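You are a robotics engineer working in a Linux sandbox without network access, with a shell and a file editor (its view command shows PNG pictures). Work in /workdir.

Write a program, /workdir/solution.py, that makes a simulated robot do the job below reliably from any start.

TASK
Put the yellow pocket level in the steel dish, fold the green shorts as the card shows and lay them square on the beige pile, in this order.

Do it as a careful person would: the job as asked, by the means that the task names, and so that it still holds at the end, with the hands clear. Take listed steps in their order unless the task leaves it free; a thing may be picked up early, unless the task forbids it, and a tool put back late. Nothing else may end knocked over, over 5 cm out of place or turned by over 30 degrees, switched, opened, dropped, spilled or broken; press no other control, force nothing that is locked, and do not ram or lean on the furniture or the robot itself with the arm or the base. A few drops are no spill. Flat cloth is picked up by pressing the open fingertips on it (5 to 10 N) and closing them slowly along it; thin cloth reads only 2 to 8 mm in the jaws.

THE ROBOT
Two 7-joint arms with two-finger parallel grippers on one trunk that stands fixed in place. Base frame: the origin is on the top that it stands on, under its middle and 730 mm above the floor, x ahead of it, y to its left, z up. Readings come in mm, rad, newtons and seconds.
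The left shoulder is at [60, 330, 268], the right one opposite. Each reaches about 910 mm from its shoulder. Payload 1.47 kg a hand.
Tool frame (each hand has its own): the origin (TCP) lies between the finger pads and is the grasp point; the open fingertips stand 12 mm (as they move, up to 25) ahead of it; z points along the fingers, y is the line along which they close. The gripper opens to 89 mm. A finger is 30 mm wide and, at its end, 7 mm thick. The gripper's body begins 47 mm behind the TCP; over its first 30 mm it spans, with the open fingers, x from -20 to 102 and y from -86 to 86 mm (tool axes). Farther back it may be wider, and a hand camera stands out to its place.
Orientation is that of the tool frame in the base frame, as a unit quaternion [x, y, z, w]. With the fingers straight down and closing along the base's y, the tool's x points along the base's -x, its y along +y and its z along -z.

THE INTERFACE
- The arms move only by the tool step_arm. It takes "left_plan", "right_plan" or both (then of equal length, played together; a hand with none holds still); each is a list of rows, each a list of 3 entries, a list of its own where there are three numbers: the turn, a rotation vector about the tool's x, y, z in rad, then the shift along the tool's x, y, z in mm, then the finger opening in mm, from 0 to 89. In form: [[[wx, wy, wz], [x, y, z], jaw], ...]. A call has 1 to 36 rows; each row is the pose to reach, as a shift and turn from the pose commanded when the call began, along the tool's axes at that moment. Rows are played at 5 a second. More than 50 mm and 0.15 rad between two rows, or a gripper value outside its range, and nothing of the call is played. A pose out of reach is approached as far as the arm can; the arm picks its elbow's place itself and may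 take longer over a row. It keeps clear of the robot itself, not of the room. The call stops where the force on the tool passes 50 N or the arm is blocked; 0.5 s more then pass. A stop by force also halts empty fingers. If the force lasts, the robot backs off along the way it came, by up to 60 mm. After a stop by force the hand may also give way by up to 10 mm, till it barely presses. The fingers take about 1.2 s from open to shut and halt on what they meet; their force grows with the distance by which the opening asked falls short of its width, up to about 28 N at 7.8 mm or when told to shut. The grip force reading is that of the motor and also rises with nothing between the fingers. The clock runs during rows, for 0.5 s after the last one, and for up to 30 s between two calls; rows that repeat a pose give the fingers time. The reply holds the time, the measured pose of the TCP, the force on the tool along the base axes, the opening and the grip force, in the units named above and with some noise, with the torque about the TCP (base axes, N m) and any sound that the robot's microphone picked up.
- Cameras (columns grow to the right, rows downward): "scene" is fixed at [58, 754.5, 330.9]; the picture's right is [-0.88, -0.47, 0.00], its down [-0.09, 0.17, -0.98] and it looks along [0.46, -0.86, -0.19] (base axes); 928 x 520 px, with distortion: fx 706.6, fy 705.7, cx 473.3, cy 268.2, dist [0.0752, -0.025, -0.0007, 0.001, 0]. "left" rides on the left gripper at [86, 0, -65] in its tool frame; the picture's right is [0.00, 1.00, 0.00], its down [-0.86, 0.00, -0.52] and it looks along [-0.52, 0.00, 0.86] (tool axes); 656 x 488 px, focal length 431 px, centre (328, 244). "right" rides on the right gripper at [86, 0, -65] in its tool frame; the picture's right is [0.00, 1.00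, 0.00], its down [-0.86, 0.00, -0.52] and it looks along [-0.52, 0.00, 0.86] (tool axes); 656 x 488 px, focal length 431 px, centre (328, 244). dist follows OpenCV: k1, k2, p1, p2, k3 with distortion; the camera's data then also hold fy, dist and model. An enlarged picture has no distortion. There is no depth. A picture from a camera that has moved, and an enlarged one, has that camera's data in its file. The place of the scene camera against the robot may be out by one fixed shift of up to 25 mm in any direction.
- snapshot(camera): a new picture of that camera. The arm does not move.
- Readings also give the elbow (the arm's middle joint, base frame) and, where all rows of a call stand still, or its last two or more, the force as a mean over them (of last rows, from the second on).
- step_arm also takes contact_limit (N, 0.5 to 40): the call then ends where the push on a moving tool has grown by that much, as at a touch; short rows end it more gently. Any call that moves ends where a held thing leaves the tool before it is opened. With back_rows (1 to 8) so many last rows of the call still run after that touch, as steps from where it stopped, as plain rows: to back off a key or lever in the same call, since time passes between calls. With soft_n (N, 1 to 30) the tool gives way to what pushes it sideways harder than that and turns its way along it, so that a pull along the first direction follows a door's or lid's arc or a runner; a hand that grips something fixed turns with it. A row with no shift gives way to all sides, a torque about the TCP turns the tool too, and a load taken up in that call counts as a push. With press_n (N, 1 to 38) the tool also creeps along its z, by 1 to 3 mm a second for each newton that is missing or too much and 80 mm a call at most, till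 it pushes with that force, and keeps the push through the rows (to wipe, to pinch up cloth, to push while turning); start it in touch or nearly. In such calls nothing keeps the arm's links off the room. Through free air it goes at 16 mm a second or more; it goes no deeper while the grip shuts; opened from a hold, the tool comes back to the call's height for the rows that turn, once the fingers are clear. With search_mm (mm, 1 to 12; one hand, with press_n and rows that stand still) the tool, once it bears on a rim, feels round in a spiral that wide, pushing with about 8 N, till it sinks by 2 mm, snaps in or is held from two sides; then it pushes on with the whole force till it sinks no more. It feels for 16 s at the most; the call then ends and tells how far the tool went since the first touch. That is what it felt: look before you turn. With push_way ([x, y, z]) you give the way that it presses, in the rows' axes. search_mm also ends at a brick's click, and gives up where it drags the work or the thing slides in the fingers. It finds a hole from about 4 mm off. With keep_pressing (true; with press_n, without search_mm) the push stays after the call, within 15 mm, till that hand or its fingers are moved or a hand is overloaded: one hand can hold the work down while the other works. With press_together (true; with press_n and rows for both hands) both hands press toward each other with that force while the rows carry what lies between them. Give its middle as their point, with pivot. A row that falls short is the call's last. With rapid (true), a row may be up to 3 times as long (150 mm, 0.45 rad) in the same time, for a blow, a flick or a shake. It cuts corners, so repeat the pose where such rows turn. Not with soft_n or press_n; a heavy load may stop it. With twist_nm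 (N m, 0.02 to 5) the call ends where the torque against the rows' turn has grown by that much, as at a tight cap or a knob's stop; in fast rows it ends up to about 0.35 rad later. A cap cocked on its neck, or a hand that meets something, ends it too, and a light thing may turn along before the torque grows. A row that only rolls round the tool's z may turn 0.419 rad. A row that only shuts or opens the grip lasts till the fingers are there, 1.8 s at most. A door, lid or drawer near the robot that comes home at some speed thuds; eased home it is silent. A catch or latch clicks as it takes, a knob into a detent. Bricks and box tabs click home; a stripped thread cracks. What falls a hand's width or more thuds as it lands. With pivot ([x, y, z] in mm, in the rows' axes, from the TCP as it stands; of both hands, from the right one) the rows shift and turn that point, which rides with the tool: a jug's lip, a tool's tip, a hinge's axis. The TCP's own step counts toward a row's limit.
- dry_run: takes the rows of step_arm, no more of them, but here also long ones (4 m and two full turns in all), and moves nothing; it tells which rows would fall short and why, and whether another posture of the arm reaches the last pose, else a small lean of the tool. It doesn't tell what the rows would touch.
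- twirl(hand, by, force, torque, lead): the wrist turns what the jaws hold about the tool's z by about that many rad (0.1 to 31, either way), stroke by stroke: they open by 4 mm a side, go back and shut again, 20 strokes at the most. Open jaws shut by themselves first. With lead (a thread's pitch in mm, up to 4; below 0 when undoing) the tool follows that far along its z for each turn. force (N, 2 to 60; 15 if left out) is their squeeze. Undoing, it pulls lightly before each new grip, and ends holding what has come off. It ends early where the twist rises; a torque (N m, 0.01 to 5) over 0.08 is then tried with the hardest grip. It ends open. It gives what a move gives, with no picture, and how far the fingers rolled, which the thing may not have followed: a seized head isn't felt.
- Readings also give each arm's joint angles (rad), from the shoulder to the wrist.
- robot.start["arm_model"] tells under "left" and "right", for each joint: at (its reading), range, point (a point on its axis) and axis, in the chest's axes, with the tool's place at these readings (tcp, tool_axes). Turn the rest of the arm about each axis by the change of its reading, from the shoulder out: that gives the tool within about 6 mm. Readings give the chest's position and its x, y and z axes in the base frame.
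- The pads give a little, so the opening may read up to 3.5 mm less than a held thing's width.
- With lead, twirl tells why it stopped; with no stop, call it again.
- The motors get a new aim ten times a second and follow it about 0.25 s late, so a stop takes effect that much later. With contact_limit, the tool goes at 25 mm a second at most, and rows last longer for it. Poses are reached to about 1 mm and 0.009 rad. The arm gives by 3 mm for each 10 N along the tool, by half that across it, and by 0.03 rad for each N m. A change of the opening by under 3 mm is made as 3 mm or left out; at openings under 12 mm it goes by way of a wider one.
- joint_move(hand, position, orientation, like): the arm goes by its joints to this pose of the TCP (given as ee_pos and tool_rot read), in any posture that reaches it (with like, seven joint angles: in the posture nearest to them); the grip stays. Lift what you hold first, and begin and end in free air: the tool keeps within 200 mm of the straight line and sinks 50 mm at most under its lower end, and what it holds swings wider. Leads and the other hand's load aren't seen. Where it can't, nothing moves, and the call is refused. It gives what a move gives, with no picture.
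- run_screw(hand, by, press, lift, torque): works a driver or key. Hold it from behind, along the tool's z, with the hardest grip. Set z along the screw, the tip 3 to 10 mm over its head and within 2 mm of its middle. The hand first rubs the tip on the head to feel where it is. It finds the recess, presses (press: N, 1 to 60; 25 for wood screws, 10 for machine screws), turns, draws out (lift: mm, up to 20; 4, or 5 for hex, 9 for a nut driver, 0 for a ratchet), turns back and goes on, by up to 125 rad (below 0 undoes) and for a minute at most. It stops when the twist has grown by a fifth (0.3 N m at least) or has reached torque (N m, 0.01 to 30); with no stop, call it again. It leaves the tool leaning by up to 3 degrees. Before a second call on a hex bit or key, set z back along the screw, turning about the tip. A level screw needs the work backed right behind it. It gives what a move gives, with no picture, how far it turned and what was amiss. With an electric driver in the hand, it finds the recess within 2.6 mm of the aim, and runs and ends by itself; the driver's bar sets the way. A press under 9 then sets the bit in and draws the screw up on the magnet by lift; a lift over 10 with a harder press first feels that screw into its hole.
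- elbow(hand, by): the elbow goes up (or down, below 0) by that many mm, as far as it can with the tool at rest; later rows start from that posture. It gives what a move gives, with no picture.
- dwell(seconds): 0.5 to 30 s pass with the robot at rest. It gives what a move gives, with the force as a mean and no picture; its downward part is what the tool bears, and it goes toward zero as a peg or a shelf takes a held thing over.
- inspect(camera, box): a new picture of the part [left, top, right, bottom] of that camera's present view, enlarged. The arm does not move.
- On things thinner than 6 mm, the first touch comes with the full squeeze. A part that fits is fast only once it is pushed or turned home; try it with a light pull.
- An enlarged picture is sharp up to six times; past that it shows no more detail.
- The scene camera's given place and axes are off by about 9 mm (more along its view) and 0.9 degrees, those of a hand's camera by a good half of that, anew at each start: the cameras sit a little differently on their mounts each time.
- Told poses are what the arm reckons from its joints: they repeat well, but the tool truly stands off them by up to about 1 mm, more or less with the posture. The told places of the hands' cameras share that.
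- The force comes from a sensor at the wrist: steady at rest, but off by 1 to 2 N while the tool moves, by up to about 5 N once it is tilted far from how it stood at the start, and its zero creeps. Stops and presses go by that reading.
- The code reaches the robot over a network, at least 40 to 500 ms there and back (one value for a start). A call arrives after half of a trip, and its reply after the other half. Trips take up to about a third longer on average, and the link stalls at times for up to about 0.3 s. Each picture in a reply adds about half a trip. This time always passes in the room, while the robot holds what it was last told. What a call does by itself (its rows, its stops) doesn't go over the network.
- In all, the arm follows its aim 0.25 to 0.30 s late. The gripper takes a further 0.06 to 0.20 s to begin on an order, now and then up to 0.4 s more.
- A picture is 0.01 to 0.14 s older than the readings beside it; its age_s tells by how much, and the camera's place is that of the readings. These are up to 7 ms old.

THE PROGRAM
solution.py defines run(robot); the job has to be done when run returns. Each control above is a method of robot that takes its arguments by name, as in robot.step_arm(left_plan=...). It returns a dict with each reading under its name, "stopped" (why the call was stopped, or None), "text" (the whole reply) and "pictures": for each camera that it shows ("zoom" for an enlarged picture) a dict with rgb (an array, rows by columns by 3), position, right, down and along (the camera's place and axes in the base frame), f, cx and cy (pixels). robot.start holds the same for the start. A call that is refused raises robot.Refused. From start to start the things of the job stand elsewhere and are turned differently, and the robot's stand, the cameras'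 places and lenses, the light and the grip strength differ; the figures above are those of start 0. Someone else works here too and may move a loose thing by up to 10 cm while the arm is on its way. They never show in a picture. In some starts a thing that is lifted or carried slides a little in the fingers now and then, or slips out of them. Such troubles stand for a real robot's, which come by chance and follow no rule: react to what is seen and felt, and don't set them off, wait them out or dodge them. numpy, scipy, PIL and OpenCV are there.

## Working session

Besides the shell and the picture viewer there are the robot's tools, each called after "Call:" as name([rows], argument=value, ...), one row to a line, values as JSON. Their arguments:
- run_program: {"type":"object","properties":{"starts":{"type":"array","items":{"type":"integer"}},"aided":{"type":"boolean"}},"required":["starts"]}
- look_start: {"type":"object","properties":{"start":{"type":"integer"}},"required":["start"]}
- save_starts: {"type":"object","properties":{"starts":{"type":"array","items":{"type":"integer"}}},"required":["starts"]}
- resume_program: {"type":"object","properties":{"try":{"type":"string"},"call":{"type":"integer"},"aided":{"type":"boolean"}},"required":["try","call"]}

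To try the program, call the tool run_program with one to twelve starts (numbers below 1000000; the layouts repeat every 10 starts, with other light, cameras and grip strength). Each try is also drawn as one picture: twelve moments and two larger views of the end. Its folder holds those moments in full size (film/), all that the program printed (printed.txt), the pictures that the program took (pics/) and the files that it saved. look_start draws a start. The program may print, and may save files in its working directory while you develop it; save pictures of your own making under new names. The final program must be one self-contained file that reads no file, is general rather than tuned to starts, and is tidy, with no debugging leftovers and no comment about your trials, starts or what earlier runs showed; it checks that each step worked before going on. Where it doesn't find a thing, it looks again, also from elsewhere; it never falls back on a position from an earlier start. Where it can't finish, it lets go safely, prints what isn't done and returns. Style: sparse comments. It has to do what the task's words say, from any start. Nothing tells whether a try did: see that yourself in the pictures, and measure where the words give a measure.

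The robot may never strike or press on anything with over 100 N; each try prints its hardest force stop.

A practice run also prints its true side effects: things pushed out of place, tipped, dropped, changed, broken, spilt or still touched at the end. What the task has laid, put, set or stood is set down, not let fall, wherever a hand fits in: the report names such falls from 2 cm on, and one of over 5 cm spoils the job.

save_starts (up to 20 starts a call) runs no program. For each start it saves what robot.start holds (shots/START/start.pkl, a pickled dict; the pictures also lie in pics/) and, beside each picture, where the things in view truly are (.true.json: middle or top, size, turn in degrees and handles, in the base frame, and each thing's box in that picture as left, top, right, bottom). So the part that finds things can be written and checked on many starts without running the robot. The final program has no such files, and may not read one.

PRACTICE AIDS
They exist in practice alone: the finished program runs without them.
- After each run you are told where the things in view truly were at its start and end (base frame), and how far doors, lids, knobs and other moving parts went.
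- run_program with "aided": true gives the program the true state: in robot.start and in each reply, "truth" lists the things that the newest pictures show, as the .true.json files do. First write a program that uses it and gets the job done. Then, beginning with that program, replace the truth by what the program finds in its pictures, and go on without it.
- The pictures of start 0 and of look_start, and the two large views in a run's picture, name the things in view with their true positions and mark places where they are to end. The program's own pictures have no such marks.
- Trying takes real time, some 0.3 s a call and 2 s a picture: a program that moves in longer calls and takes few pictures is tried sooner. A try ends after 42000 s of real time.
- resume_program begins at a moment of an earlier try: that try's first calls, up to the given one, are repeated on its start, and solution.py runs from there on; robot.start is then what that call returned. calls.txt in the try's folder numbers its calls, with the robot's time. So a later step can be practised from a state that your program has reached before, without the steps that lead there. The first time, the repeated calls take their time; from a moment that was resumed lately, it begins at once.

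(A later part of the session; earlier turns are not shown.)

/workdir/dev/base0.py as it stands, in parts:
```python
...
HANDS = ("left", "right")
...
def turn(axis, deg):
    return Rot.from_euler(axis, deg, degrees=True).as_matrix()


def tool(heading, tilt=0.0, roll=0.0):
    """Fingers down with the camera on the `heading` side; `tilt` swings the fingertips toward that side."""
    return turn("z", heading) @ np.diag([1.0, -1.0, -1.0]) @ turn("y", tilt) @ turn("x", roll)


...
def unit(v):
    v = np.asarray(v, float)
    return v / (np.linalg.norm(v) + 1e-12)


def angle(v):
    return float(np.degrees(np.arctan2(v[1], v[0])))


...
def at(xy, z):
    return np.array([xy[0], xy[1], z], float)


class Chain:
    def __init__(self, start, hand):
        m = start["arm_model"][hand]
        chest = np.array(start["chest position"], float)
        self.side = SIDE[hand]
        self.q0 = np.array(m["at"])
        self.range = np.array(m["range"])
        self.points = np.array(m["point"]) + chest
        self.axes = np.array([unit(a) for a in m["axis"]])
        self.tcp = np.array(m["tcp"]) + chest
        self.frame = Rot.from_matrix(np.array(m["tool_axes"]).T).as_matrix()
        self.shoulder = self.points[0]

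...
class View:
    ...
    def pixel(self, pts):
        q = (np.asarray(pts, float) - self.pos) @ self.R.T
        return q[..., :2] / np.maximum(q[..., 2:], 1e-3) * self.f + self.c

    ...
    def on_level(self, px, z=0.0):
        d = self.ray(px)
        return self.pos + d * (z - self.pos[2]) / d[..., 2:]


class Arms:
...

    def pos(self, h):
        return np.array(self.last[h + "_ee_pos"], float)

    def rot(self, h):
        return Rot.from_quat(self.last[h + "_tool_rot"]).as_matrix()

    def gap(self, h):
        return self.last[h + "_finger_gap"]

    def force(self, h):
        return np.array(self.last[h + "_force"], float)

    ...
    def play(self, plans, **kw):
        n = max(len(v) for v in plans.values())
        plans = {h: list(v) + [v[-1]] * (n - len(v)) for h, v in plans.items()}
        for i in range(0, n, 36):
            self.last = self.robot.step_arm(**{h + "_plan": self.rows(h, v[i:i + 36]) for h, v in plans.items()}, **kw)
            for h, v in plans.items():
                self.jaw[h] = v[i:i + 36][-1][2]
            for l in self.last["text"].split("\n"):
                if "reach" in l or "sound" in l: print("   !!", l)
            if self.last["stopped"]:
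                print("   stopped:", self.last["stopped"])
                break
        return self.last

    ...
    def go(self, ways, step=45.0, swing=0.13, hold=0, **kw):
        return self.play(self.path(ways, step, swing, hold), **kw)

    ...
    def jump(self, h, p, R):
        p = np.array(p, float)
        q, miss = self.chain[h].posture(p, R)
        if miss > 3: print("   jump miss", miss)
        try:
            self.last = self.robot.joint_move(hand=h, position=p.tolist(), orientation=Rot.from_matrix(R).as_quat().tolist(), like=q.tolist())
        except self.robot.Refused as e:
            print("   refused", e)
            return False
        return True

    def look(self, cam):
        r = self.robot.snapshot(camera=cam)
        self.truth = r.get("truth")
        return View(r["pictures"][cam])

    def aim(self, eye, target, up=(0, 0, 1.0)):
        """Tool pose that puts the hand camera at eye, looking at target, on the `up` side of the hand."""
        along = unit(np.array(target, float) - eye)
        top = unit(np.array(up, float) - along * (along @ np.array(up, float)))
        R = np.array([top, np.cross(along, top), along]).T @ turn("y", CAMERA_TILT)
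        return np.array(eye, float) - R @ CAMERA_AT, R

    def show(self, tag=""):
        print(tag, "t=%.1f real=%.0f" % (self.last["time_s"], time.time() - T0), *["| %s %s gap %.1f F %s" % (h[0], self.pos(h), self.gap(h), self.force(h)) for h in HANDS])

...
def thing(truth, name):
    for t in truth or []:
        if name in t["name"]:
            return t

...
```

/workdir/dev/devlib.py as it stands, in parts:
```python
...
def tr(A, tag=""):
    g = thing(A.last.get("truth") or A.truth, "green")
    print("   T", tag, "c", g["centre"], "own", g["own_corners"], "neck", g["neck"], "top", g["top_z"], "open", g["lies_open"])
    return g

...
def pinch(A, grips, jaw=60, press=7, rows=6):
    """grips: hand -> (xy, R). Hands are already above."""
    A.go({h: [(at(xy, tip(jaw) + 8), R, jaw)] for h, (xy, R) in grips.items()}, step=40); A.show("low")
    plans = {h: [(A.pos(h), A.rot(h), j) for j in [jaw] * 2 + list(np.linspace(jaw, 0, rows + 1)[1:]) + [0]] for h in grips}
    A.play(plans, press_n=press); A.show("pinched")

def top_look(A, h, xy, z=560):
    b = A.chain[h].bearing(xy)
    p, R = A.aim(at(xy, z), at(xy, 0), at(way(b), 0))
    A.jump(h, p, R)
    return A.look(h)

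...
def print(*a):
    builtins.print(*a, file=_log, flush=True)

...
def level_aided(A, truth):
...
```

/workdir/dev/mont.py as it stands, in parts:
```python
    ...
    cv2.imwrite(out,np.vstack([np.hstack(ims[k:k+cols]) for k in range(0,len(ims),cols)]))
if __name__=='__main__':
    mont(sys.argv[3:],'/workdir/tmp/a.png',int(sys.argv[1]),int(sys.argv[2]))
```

View /workdir/tmp/a.png

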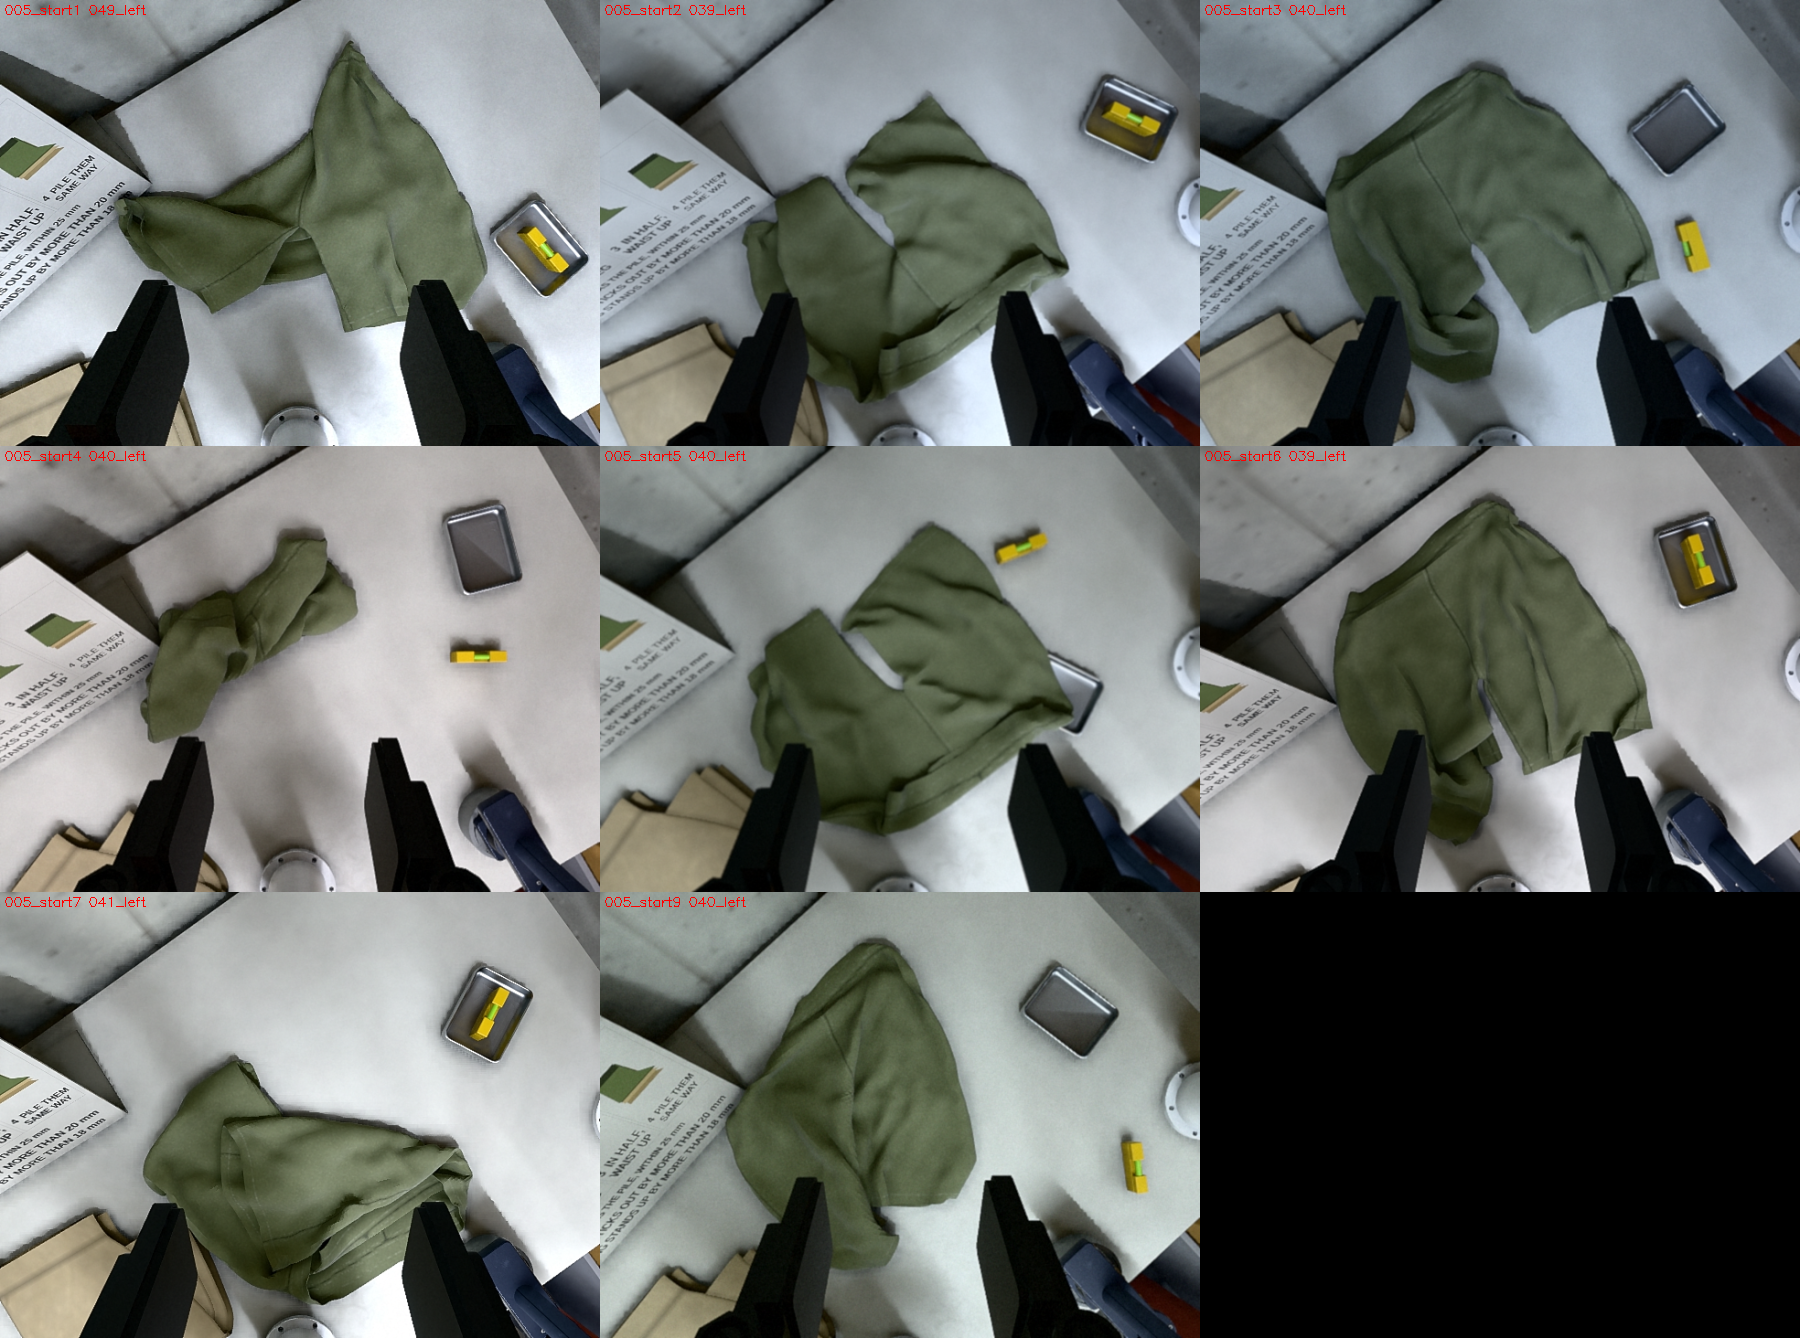

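```bash
cd /workdir/dev && cat > ortho.py <<'EOF'
import sys,json,cv2,numpy as np
def load(f):
    j=json.load(open(f[:-4]+'.json')); j['rgb']=cv2.imread(f)[:,:,::-1].copy(); return j
def ortho(f,x0,x1,y0,y1,z=5,s=1.0,grid=True,gain=1.0):
    j=load(f); R=np.array([j['right'],j['down'],j['along']]); 
    X,Y=np.meshgrid(np.arange(x1,x0,-1/s),np.arange(y1,y0,-1/s),indexing='ij')
    q=(np.stack([X,Y,np.full_like(X,z)],-1)-j['position'])@R.T
    u=q[...,0]/q[...,2]*j['f']+j['cx']-.5; v=q[...,1]/q[...,2]*j['f']+j['cy']-.5
    im=cv2.remap(j['rgb'][:,:,::-1].copy(),u.astype('f4'),v.astype('f4'),cv2.INTER_CUBIC)
    im=np.clip(im*gain,0,255).astype('u1')
    if grid:
        for x in range(int(np.ceil(x0/50)*50),int(x1),50):
            for y in range(int(np.ceil(y0/50)*50),int(y1),50):
                p=(int((y1-y)*s),int((x1-x)*s)); cv2.circle(im,p,1,(0,0,255),-1)
            if x%100==0: cv2.putText(im,str(x),(0,int((x1-x)*s)),0,0.4,(0,0,255),1)
        for y in range(int(np.ceil(y0/100)*100),int(y1),100): cv2.putText(im,str(y),(int((y1-y)*s)-10,10),0,0.4,(0,0,255),1)
    p=f.split('/'); cv2.putText(im,p[-3]+' '+p[-1][:-4],(4,im.shape[0]-5),0,0.45,(255,0,0),1)
    return im
def grid(ims,cols):
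    h=max(i.shape[0] for i in ims); w=max(i.shape[1] for i in ims)
    ims=[cv2.copyMakeBorder(i,0,h-i.shape[0],0,w-i.shape[1],0) for i in ims]
    while len(ims)%cols: ims.append(np.zeros_like(ims[0]))
    return np.vstack([np.hstack(ims[k:k+cols]) for k in range(0,len(ims),cols)])
EOF
python3 -c "
from ortho import *
r='/workdir/runs/'
a=[ortho(r+'005_start6/pics/039_left.png',90,640,-180,420,s=1.2,gain=1.4),ortho(r+'005_start3/pics/040_left.png',90,640,-180,420,s=1.2,gain=1.4),ortho(r+'005_start2/pics/039_left.png',90,640,-180,420,s=1.2,gain=1.4),ortho(r+'002_start9/pics/006_left.png',90,640,200,800,z=32,s=1.2)]
cv2.imwrite('/workdir/tmp/a.png',grid(a,2))"
```

```text
(no output)
```

View /workdir/tmp/a.png

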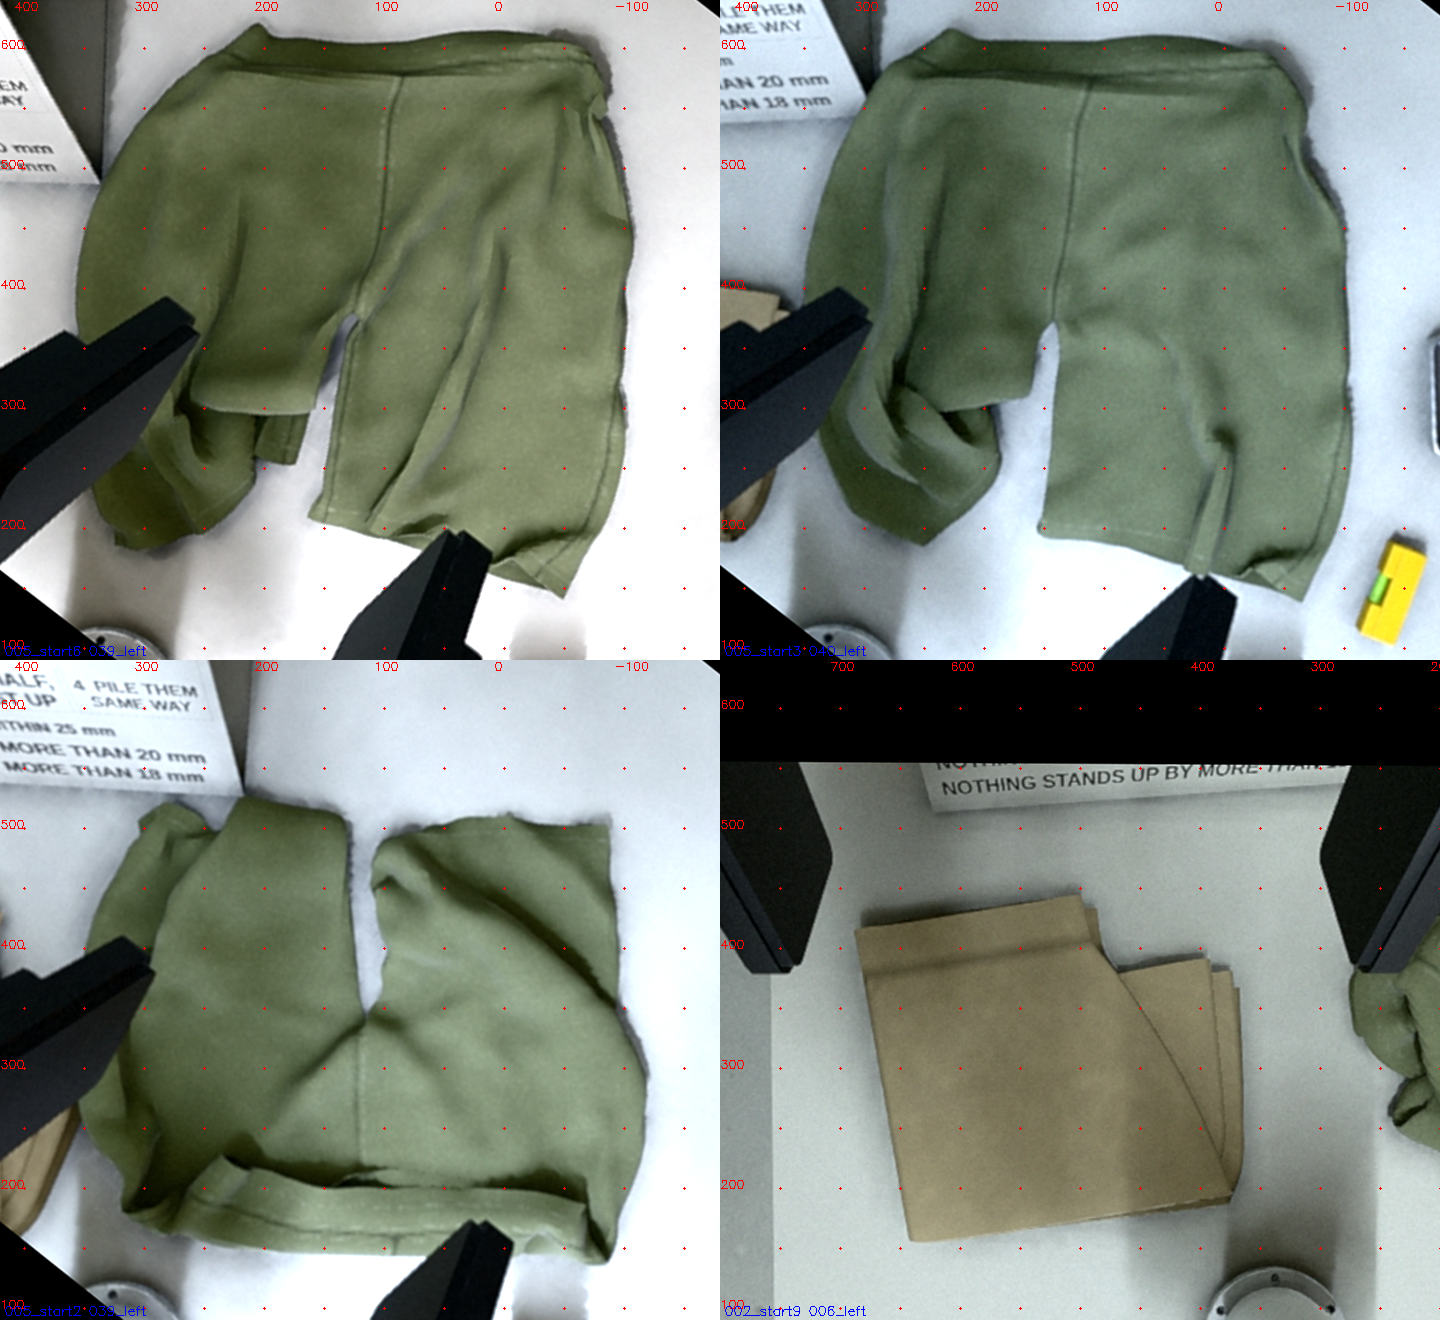

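```bash
cd /workdir/dev && cat > v1.py <<'EOF'
from ortho import *
import glob,re
ims=[]
for s in [2,3,4,5,6,7,9]:
    d=f'/workdir/runs/005_start{s}/'
    fs=sorted(glob.glob(d+'pics/*left.png'))
    l=[x for x in open(d+'log.txt') if x.startswith('   T')][0]
    own=eval(re.search(r'own (\[\[.*?\]\])',l).group(1))
    im=ortho(fs[1],150,560,-200,400,z=15,s=0.8,gain=1.3,grid=False)
    for p,n in zip(own,['H2','H1','W1','W2']):
        q=(int((400-p[1])*.8),int((560-p[0])*.8)); cv2.circle(im,q,3,(0,0,255),-1); cv2.putText(im,n,q,0,.4,(0,255,255),1)
    ims.append(im)
im=cv2.imread(sorted(glob.glob('/workdir/runs/005_start6/pics/*scene.png'))[-1]); ims.append(cv2.resize(im,(480,270)))
im=cv2.imread(sorted(glob.glob('/workdir/runs/005_start3/pics/*scene.png'))[-1]); ims.append(cv2.resize(im,(480,270)))
cv2.imwrite('/workdir/tmp/a.png',grid(ims,3))
EOF
python3 v1.py
```

```text
(no output)
```

View /workdir/tmp/a.png

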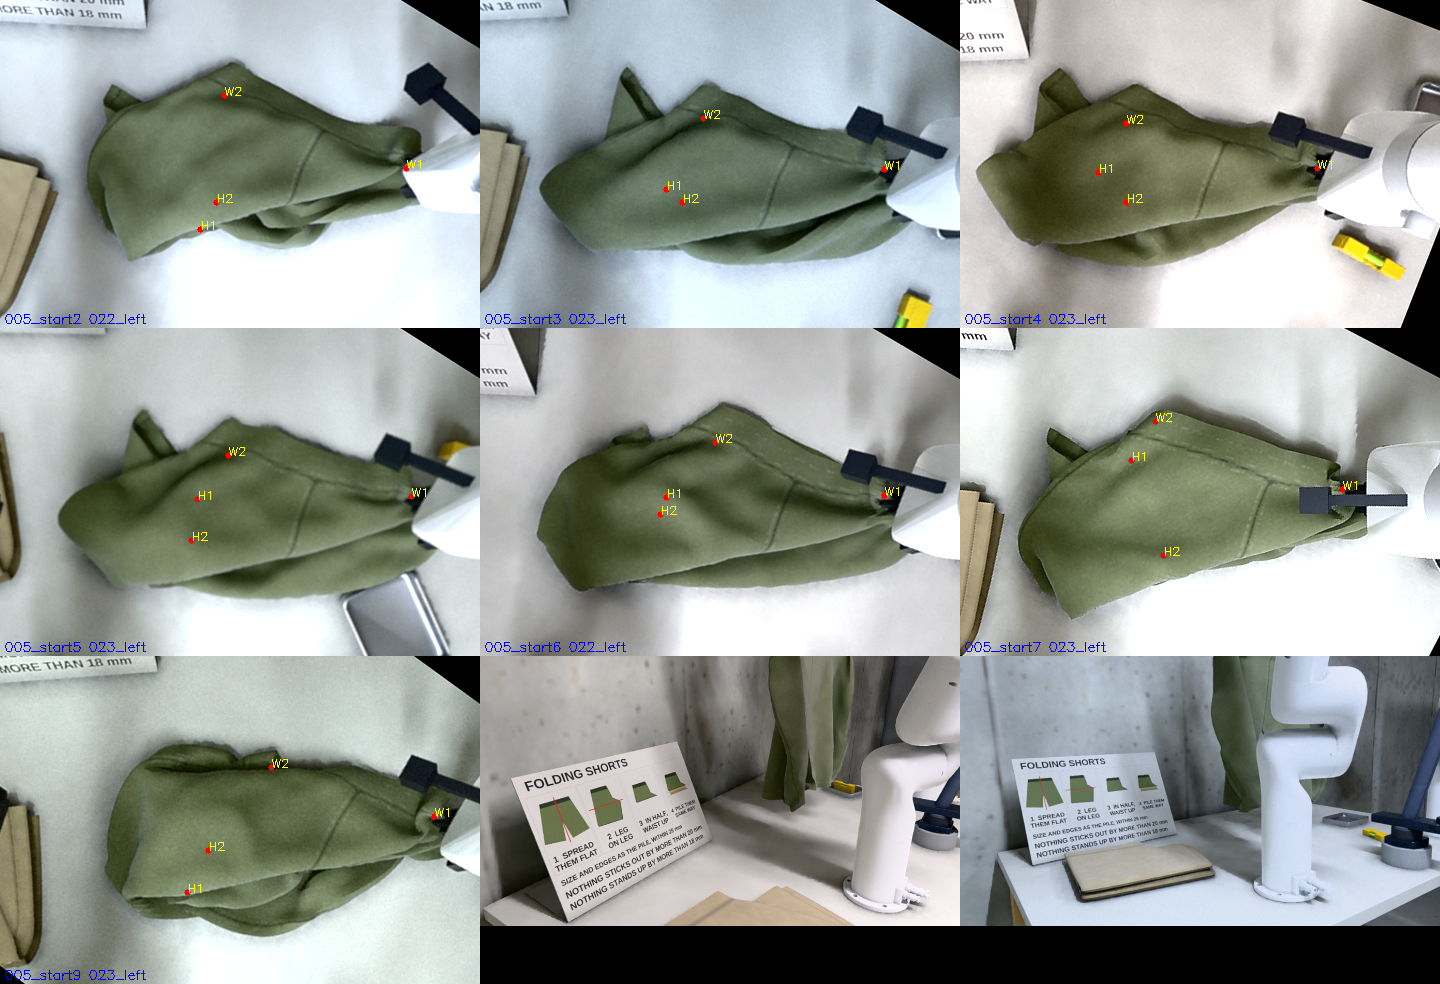

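Call:
save_starts(starts=[26,36,46,56,66,76,86,96,106,116])

```text
shots/26: start.pkl, pics/000_scene.true.json, pics/000_right.true.json, pics/000_left.true.json
shots/36: start.pkl, pics/000_scene.true.json, pics/000_right.true.json, pics/000_left.true.json
shots/46: start.pkl, pics/000_scene.true.json, pics/000_right.true.json, pics/000_left.true.json
shots/56: start.pkl, pics/000_scene.true.json, pics/000_right.true.json, pics/000_left.true.json
shots/66: start.pkl, pics/000_scene.true.json, pics/000_right.true.json, pics/000_left.true.json
shots/76: start.pkl, pics/000_scene.true.json, pics/000_right.true.json, pics/000_left.true.json
shots/86: start.pkl, pics/000_scene.true.json, pics/000_right.true.json, pics/000_left.true.json
shots/96: start.pkl, pics/000_scene.true.json, pics/000_right.true.json, pics/000_left.true.json
shots/106: start.pkl, pics/000_scene.true.json, pics/000_right.true.json, pics/000_left.true.json
shots/116: start.pkl, pics/000_scene.true.json, pics/000_right.true.json, pics/000_left.true.json
```

```bash
cd /workdir/dev && cat > col.py <<'EOF'
import cv2,numpy as np,glob
def chroma(rgb):
    im=cv2.GaussianBlur(rgb.astype(np.float32),(0,0),1.0)+6
    a=np.log(im[...,0]/im[...,1]); b=np.log(im[...,2]/im[...,1]); v=im.mean(-1)
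    plain=(np.abs(a)<0.25)&(np.abs(b)<0.25)&(v<250)
    plain&=v>np.percentile(v[plain],50)
    a0,b0=np.median(a[plain]),np.median(b[plain])
    return a-a0,b-b0,v/np.median(v[plain]),(a0,b0,np.median(v[plain]))
if __name__=='__main__':
    fs=sorted(glob.glob('/workdir/shots/*/pics/000_left.png'))+sorted(glob.glob('/workdir/shots/*/pics/000_right.png'))
    H=np.zeros((400,400));W=[]
    for f in fs:
        a,b,v,w=chroma(cv2.imread(f)[:,:,::-1]);W.append(w)
        m=np.zeros(a.shape,bool);m[:320]=1;m&=v>0.12
        H+=np.histogram2d(b[m],a[m],400,[[-1.5,0.5],[-0.5,0.5]])[0]
    W=np.array(W);print(W.min(0),W.max(0))
    im=cv2.applyColorMap((np.log1p(H)/np.log1p(H).max()*255).astype('u1'),cv2.COLORMAP_JET)
    for t in np.arange(-1.4,0.5,0.2): cv2.putText(im,'%.1f'%t,(0,int((t+1.5)*200)),0,.35,(255,255,255))
    for t in np.arange(-.4,0.5,0.1): cv2.putText(im,'%.1f'%t,(int((t+.5)*400)-8,395),0,.35,(255,255,255))
    cv2.imwrite('/workdir/tmp/a.png',cv2.resize(im,None,fx=1.5,fy=1.5))
EOF
python3 col.py
```

```text
[-1.34228259e-01 -1.21716306e-01  1.45332245e+02] [1.0363215e-01 8.7740660e-02 2.1043188e+02]
```

View /workdir/tmp/a.png

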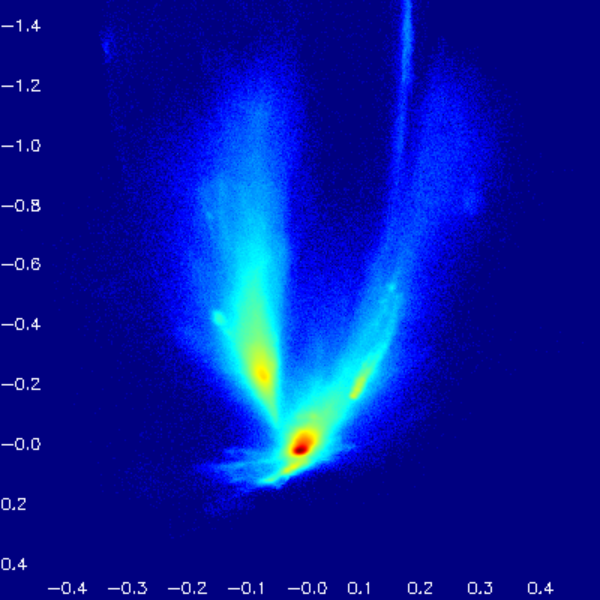

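```bash
cd /workdir/dev && python3 - <<'EOF'
s=open('base0.py').read()
s=s.replace('''    def pos(self, h):
        return np.array(self.last[h + "_ee_pos"], float)

    def rot(self, h):
        return Rot.from_quat(self.last[h + "_tool_rot"]).as_matrix()
''','''        self.cmd = {h: self.measured(h) for h in HANDS}

    def measured(self, h):
        return np.array(self.last[h + "_ee_pos"], float), Rot.from_quat(self.last[h + "_tool_rot"]).as_matrix()

    def pos(self, h):
        return self.cmd[h][0].copy()

    def rot(self, h):
        return self.cmd[h][1]
''')
s=s.replace('''            for h, v in plans.items():
                self.jaw[h] = v[i:i + 36][-1][2]
''','''            short = "out of reach" in self.last["text"]
            for h, v in plans.items():
                p, R, self.jaw[h] = v[i:i + 36][-1]
                self.cmd[h] = self.measured(h) if short or self.last["stopped"] or "press_n" in kw else (np.array(p, float), R)
''')
s=s.replace('''            print("   refused", e)
            return False
        return True''','''            print("   refused", e)
            return False
        self.cmd[h] = self.measured(h)
        return True''')
s=s.replace('''self.pos(h), self.gap(h), self.force(h)) for h in HANDS])''','''self.measured(h)[0].round().astype(int).tolist(), self.gap(h), self.force(h).round(1).tolist()) for h in HANDS])''')
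s=s.replace('''if "reach" in l or "sound" in l: print("   !!", l)''','''if "reach" in l or "sound" in l: print("   !!", l.replace("out of reach, approached as far as the arm can", "").replace("(1 is at the shoulder)", ""))''')
open('base1.py','w').write(s)
import pickle
V={}
for i,st in enumerate([6,16,26,36,46,56,66,76,86,96,106,116]):
    d=pickle.load(open(f'/workdir/shots/{st}/start.pkl','rb')); V[tuple(d['right_ee_pos'])]=i
open('variants.py','w').write("VARIANT = "+repr(V)+"\ndef variant(robot):\n    p = np.array(robot.start['right_ee_pos'])\n    return VARIANT[min(VARIANT, key=lambda k: np.linalg.norm(p - k))]\n")
print(V)
EOF
cat > vis0.py <<'EOF'

def chroma(rgb):
    im = cv2.GaussianBlur(rgb.astype(np.float32), (0, 0), 1.0) + 6
    a, b, v = np.log(im[..., 0] / im[..., 1]), np.log(im[..., 2] / im[..., 1]), im.mean(-1)
    plain = (np.abs(a) < 0.25) & (np.abs(b) < 0.25) & (v < 250)
    plain &= v > np.percentile(v[plain], 60)
    return a - np.median(a[plain]), b - np.median(b[plain]), v / np.median(v[plain])


def green_of(view):
    a, b, v = chroma(view.rgb)
    return (-a - 0.4 * b > 0.1) & (a < -0.005) & (b < -0.09) & ((v > 0.2) | (b < -0.3))


def outline(view, z=6.0, near_to=None):
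    m = cv2.morphologyEx(green_of(view).astype(np.uint8), cv2.MORPH_OPEN, np.ones((3, 3)))
    c = max(cv2.findContours(m, cv2.RETR_EXTERNAL, cv2.CHAIN_APPROX_NONE)[0], key=cv2.contourArea)[:, 0]
    P = view.on_level(c, z)[:, :2]
    s = np.r_[0, np.cumsum(np.linalg.norm(np.diff(np.vstack([P, P[:1]]), axis=0), axis=1))]
    t = np.arange(0, s[-1], 2.0)
    P = np.stack([np.interp(t, s, np.r_[P[:, k], P[0, k]]) for k in (0, 1)], 1)
    return P if cv2.contourArea(P.astype(np.float32), True) > 0 else P[::-1]


def bends(P, k=12):
    a, b = P - np.roll(P, k, 0), np.roll(P, -k, 0) - P
    return np.degrees(np.arctan2(a[:, 0] * b[:, 1] - a[:, 1] * b[:, 0], (a * b).sum(1)))


def corner_near(P, q, toward, r=70):
    t = bends(P)
    i = int(np.argmax(np.where(np.linalg.norm(P - q, axis=1) < r, t, -999)))
    n = len(P)
    opts = [(unit(P[(i + s * 30) % n] - P[i]), s) for s in (1, -1)]
    d, s = max(opts, key=lambda o: o[0] @ unit(toward - P[i]))
    return P[i], d, s * np.array([-d[1], d[0]])
EOF
cat > e5.py <<'EOF'

def mark(view, pts, name):
    im = view.rgb[:, :, ::-1].copy()
    for p in pts:
        cv2.circle(im, tuple(int(x) for x in view.pixel(at(p, 5))), 3, (0, 0, 255), -1)
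    cv2.imwrite(name + ".png", im)


def run(robot):
    A = Arms(robot)
    k = variant(robot)
    high, shake, lay, fold = [
        (0, 0, 1, 2), (1, 1, 1, 1), (0, 2, 1, 3), (1, 0, 2, 2), (0, 1, 2, 1), (1, 2, 2, 2),
        (0, 0, 3, 2), (1, 1, 3, 3), (0, 2, 3, 2), (1, 0, 4, 2), (0, 1, 4, 1), (1, 2, 4, 2)][k]
    print("variant", k, high, shake, lay, fold)
    A.jump("left", [300, 400, 400], tool(0))
    for _ in range(3):
        level_aided(A, A.last.get("truth") or robot.start["truth"])
        A.look("right")
        lv = thing(A.truth, "level")
        if not lv or lv["centre"][1] < -220: break
        A.last["truth"] = A.truth
    A.jump("right", [300, -400, 400], tool(0))
    g = thing(robot.start["truth"], "green")
    c = np.array(g["centre"])
    v = top_look(A, "left", c[:2] + [30, 0], 450); g = tr(A)
    T1, d1, n1 = corner_near(outline(v), np.array(g["own_corners"][2][:2]), np.array(g["neck"][:2]))
    robot.inspect(camera="left", box=[164, 60, 492, 304])
    g1 = T1 + 22 * d1 + 12 * n1
    mark(v, [T1, g1], "m1")
    A.jump("left", [300, 400, 400], tool(0))
    R1 = tool(angle(d1))
    A.jump("right", at(g1, 150), R1); A.look("right")
    pinch(A, {"right": (g1, R1)}, jaw=55, rows=5)
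    z = 690 if high else 450
    A.go({"right": [(at(g1, 100), R1), ([360, 150, z], tool(0, 55 if high else 0))]}, step=48, swing=0.145); A.show("up")
    A.go({"right": [([360, 200, z - 120], tool(0, 25 if high else 0)), ([360, 0, 170], tool(0)), ([360, -130, 50], tool(0))]}, step=48, swing=0.145); A.show("laid")
    v = top_look(A, "left", np.array([370, 130])); g = tr(A)
    robot.inspect(camera="left", box=[164, 60, 492, 304])
    T2, d2, n2 = corner_near(outline(v), np.array(g["own_corners"][3][:2]), A.pos("right")[:2])
    g2 = T2 + 22 * d2 + 12 * n2
    mark(v, [T2, g2], "m2")
    R2 = tool(angle(-d2))
    if not A.jump("left", at(g2, 150), R2): return
    A.look("left")
    pinch(A, {"left": (g2, R2)}, jaw=55, rows=5)
    print("d0", np.linalg.norm(A.pos("left") - A.pos("right")))
    yc = 60 if lay < 3 else 20

    def both(x, z, roll=0):
        return {"left": (at([x, yc + w / 2], z), tool(90, 0, roll)), "right": (at([x, yc - w / 2], z), tool(90, 0, roll))}

    def two(seq, **kw):
        return A.go({h: [s[h] for s in seq] for h in HANDS}, **kw)

    w = 255
    two([{h: (A.pos(h) + [0, 0, 80],) for h in HANDS}, both(330, 540)], step=48, swing=0.145, hold=1); A.show("up2")
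    for _ in range(4):
        t = (A.force("right")[1] - A.force("left")[1]) / 2
        if t > 2 or w > 330: break
        w += 20 if t < 1 else 8
        two([both(330, 540)]); A.show("w %d" % w)
    if shake == 1:
        two([both(330, 440), both(330, 540), both(330, 440), both(330, 540)], step=140, swing=0.4, rapid=True, hold=1); A.show("shook")
    if shake == 2:
        two([both(250, 540), both(390, 540), both(250, 540), both(390, 540), both(330, 540)], step=145, swing=0.4, rapid=True, hold=1); A.show("shook")
    A.look("scene"); A.look("left"); tr(A)
    if lay == 1:
        two([both(170, 520, -35), both(170, 430, -35), both(520, 90, -35), both(600, 35, -35)], step=48, swing=0.145)
    if lay == 2:
        two([both(450, 520, -35)], step=48, swing=0.145)
        two([both(310, 500, -35), both(200, 440, -35), both(230, 300, -35), both(330, 200, -35), both(450, 120, -35)], step=149, swing=0.4, rapid=True)
        two([both(600, 35, -35)], step=48)
    if lay == 3:
        two([both(620, 500, 35), both(620, 430, 30), both(260, 90, 0), both(180, 30, 0)], step=48, swing=0.145)
    if lay == 4:
        two([both(330, 520, 20)], step=48, swing=0.145)
        two([both(470, 500, 20), both(590, 440, 20), both(560, 300, 20), both(460, 200, 10), both(340, 120, 0)], step=149, swing=0.4, rapid=True)
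        two([both(180, 30, 0)], step=48)
    A.show("laid2")
    WL, WR = A.pos("left")[:2], A.pos("right")[:2]
    A.go({h: [(None, None, 40), (None, None, 40), (None, None, 40), (A.pos(h) + [20, 0, 130], tool(90), 60), (A.pos(h) + [20, 0, 230], None, 89)] for h in HANDS}, step=48); A.show("free")
    A.jump("right", [300, -400, 400], tool(0))
    A.jump("left", *A.aim(np.array([330, yc, 680.]), [330, yc, 0], (1, 0, 0)))
    v = A.look("left"); g = tr(A); A.show()
    for box in ([130, 20, 330, 200], [330, 20, 530, 200], [130, 190, 330, 370], [330, 190, 530, 370]):
        robot.inspect(camera="left", box=box)
    P = outline(v)
    o = (WL + WR) / 2; lat = unit(WL - WR); dn = np.array([-1.0, 0]) if lay < 3 else np.array([1.0, 0])
    U, V = (P - o) @ dn, (P - o) @ lat
    waist = P[np.argmin(np.where(U < 150, np.abs(V), 999))]
    crotch = P[np.argmin(np.where((U > 150) & (np.abs(V) < 90), U, 999))]
    vc = (crotch - o) @ lat
    inner = [P[np.argmax(np.where(s * (V - vc) > 0, U - 0.8 * s * V, -999))] for s in (1, -1)]
    outer = [P[np.argmax(U + 0.8 * s * V)] for s in (1, -1)]
    wc = [P[np.argmax(-1.6 * U + s * V)] for s in (1, -1)]
    mark(v, [waist, crotch] + inner + outer + wc, "m3")
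    print("feat", waist, crotch, inner, outer, wc)
    if fold in (2, 3):
        a = waist + dn * 18
        b = (inner[0] + inner[1]) / 2 - dn * 22 if fold == 2 else crotch - dn * 20
        far, nearp = (a, b) if lay < 3 else (b, a)
        grips = {"right": (far, tool(0)), "left": (nearp, tool(0) if fold == 2 else tool(180))}
        if fold == 3: grips = {"left": (far, tool(0)), "right": (nearp, tool(180))}
        for h in ("left", "right"):
            if not A.jump(h, at(grips[h][0], 160), grips[h][1]): return
        pinch(A, grips, jaw=85 if fold == 2 else 60, rows=6)
        def line(y, z, roll=0):
            return {h: (at([grips[h][0][0], y], z), turn("x", roll) @ grips[h][1]) for h in HANDS}
        two([{h: (A.pos(h) + [0, 0, 150],) for h in HANDS}, line(yc + 100, 340)], step=48, hold=1); A.show("up3")
        A.look("scene")
        two([line(yc + 170, 270), line(yc, 100, 15), line(yc - 130, 32, 30)], step=48); A.show("laid3")
    else:
        a = wc[1] + dn * 22 + lat * 14
        b = outer[1] - dn * 30 + lat * 14
        ta = wc[0] + dn * 22 - lat * 14
        tb = outer[0] - dn * 30 - lat * 14
        src = {"right": a, "left": b} if lay < 3 else {"right": b, "left": a}
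        dst = {"right": ta, "left": tb} if lay < 3 else {"right": tb, "left": ta}
        grips = {h: (src[h], tool(0)) for h in HANDS}
        for h in ("left", "right"):
            if not A.jump(h, at(grips[h][0], 160), grips[h][1]): return
        pinch(A, grips, jaw=55, rows=5)
        seq = []
        for t in np.linspace(0, 1, 9)[1:]:
            seq.append({h: (at(src[h] + (dst[h] - src[h]) * (1 - np.cos(t * np.pi)) / 2, 32 + 0.36 * np.linalg.norm(dst[h] - src[h]) * np.sin(t * np.pi)), tool(0)) for h in HANDS})
        two(seq, step=48); A.show("laid3")
    A.go({h: [(None, None, 40), (None, None, 40), (None, None, 40), (A.pos(h) + [0, 0, 130], None, 60), (A.pos(h) + [0, 0, 230], None, 89)] for h in HANDS}, step=48); A.show("free")
    A.jump("right", [300, -400, 400], tool(0))
    A.jump("left", *A.aim(np.array([330, yc, 680.]), [330, yc, 0], (1, 0, 0)))
    v = A.look("left"); g = tr(A); A.show()
EOF
python3 - <<'EOF'
exec(open('/workdir/dev/base1.py').read())
print(tool(90,0,-35)[:,2], (turn("x",30)@tool(0))[:,2])
EOF
```

```text
{(366.7, -138.5, 328.6): 0, (373.2, -119.3, 308.5): 1, (369.6, -129.0, 351.6): 2, (424.3, -184.7, 308.6): 3, (373.1, -118.9, 361.2): 4, (379.3, -97.3, 331.0): 5, (369.0, -130.2, 304.6): 6, (362.2, -149.5, 343.1): 7, (428.8, -173.7, 256.4): 8, (431.4, -166.7, 281.4): 9, (373.7, -118.9, 358.3): 10, (426.4, -180.1, 278.6): 11}
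[ 0.6 -0.  -0.8] [ 0.   0.5 -0.9]
```

```bash
cd /workdir/dev && sed -i 's/tool(90, 0, roll)/tool(90, 0, -roll)/g' e5.py && cat base1.py model.py variants.py vis0.py devlib.py e5.py > ../solution.py && python3 -m py_compile ../solution.py
```

```text
(no output)
```

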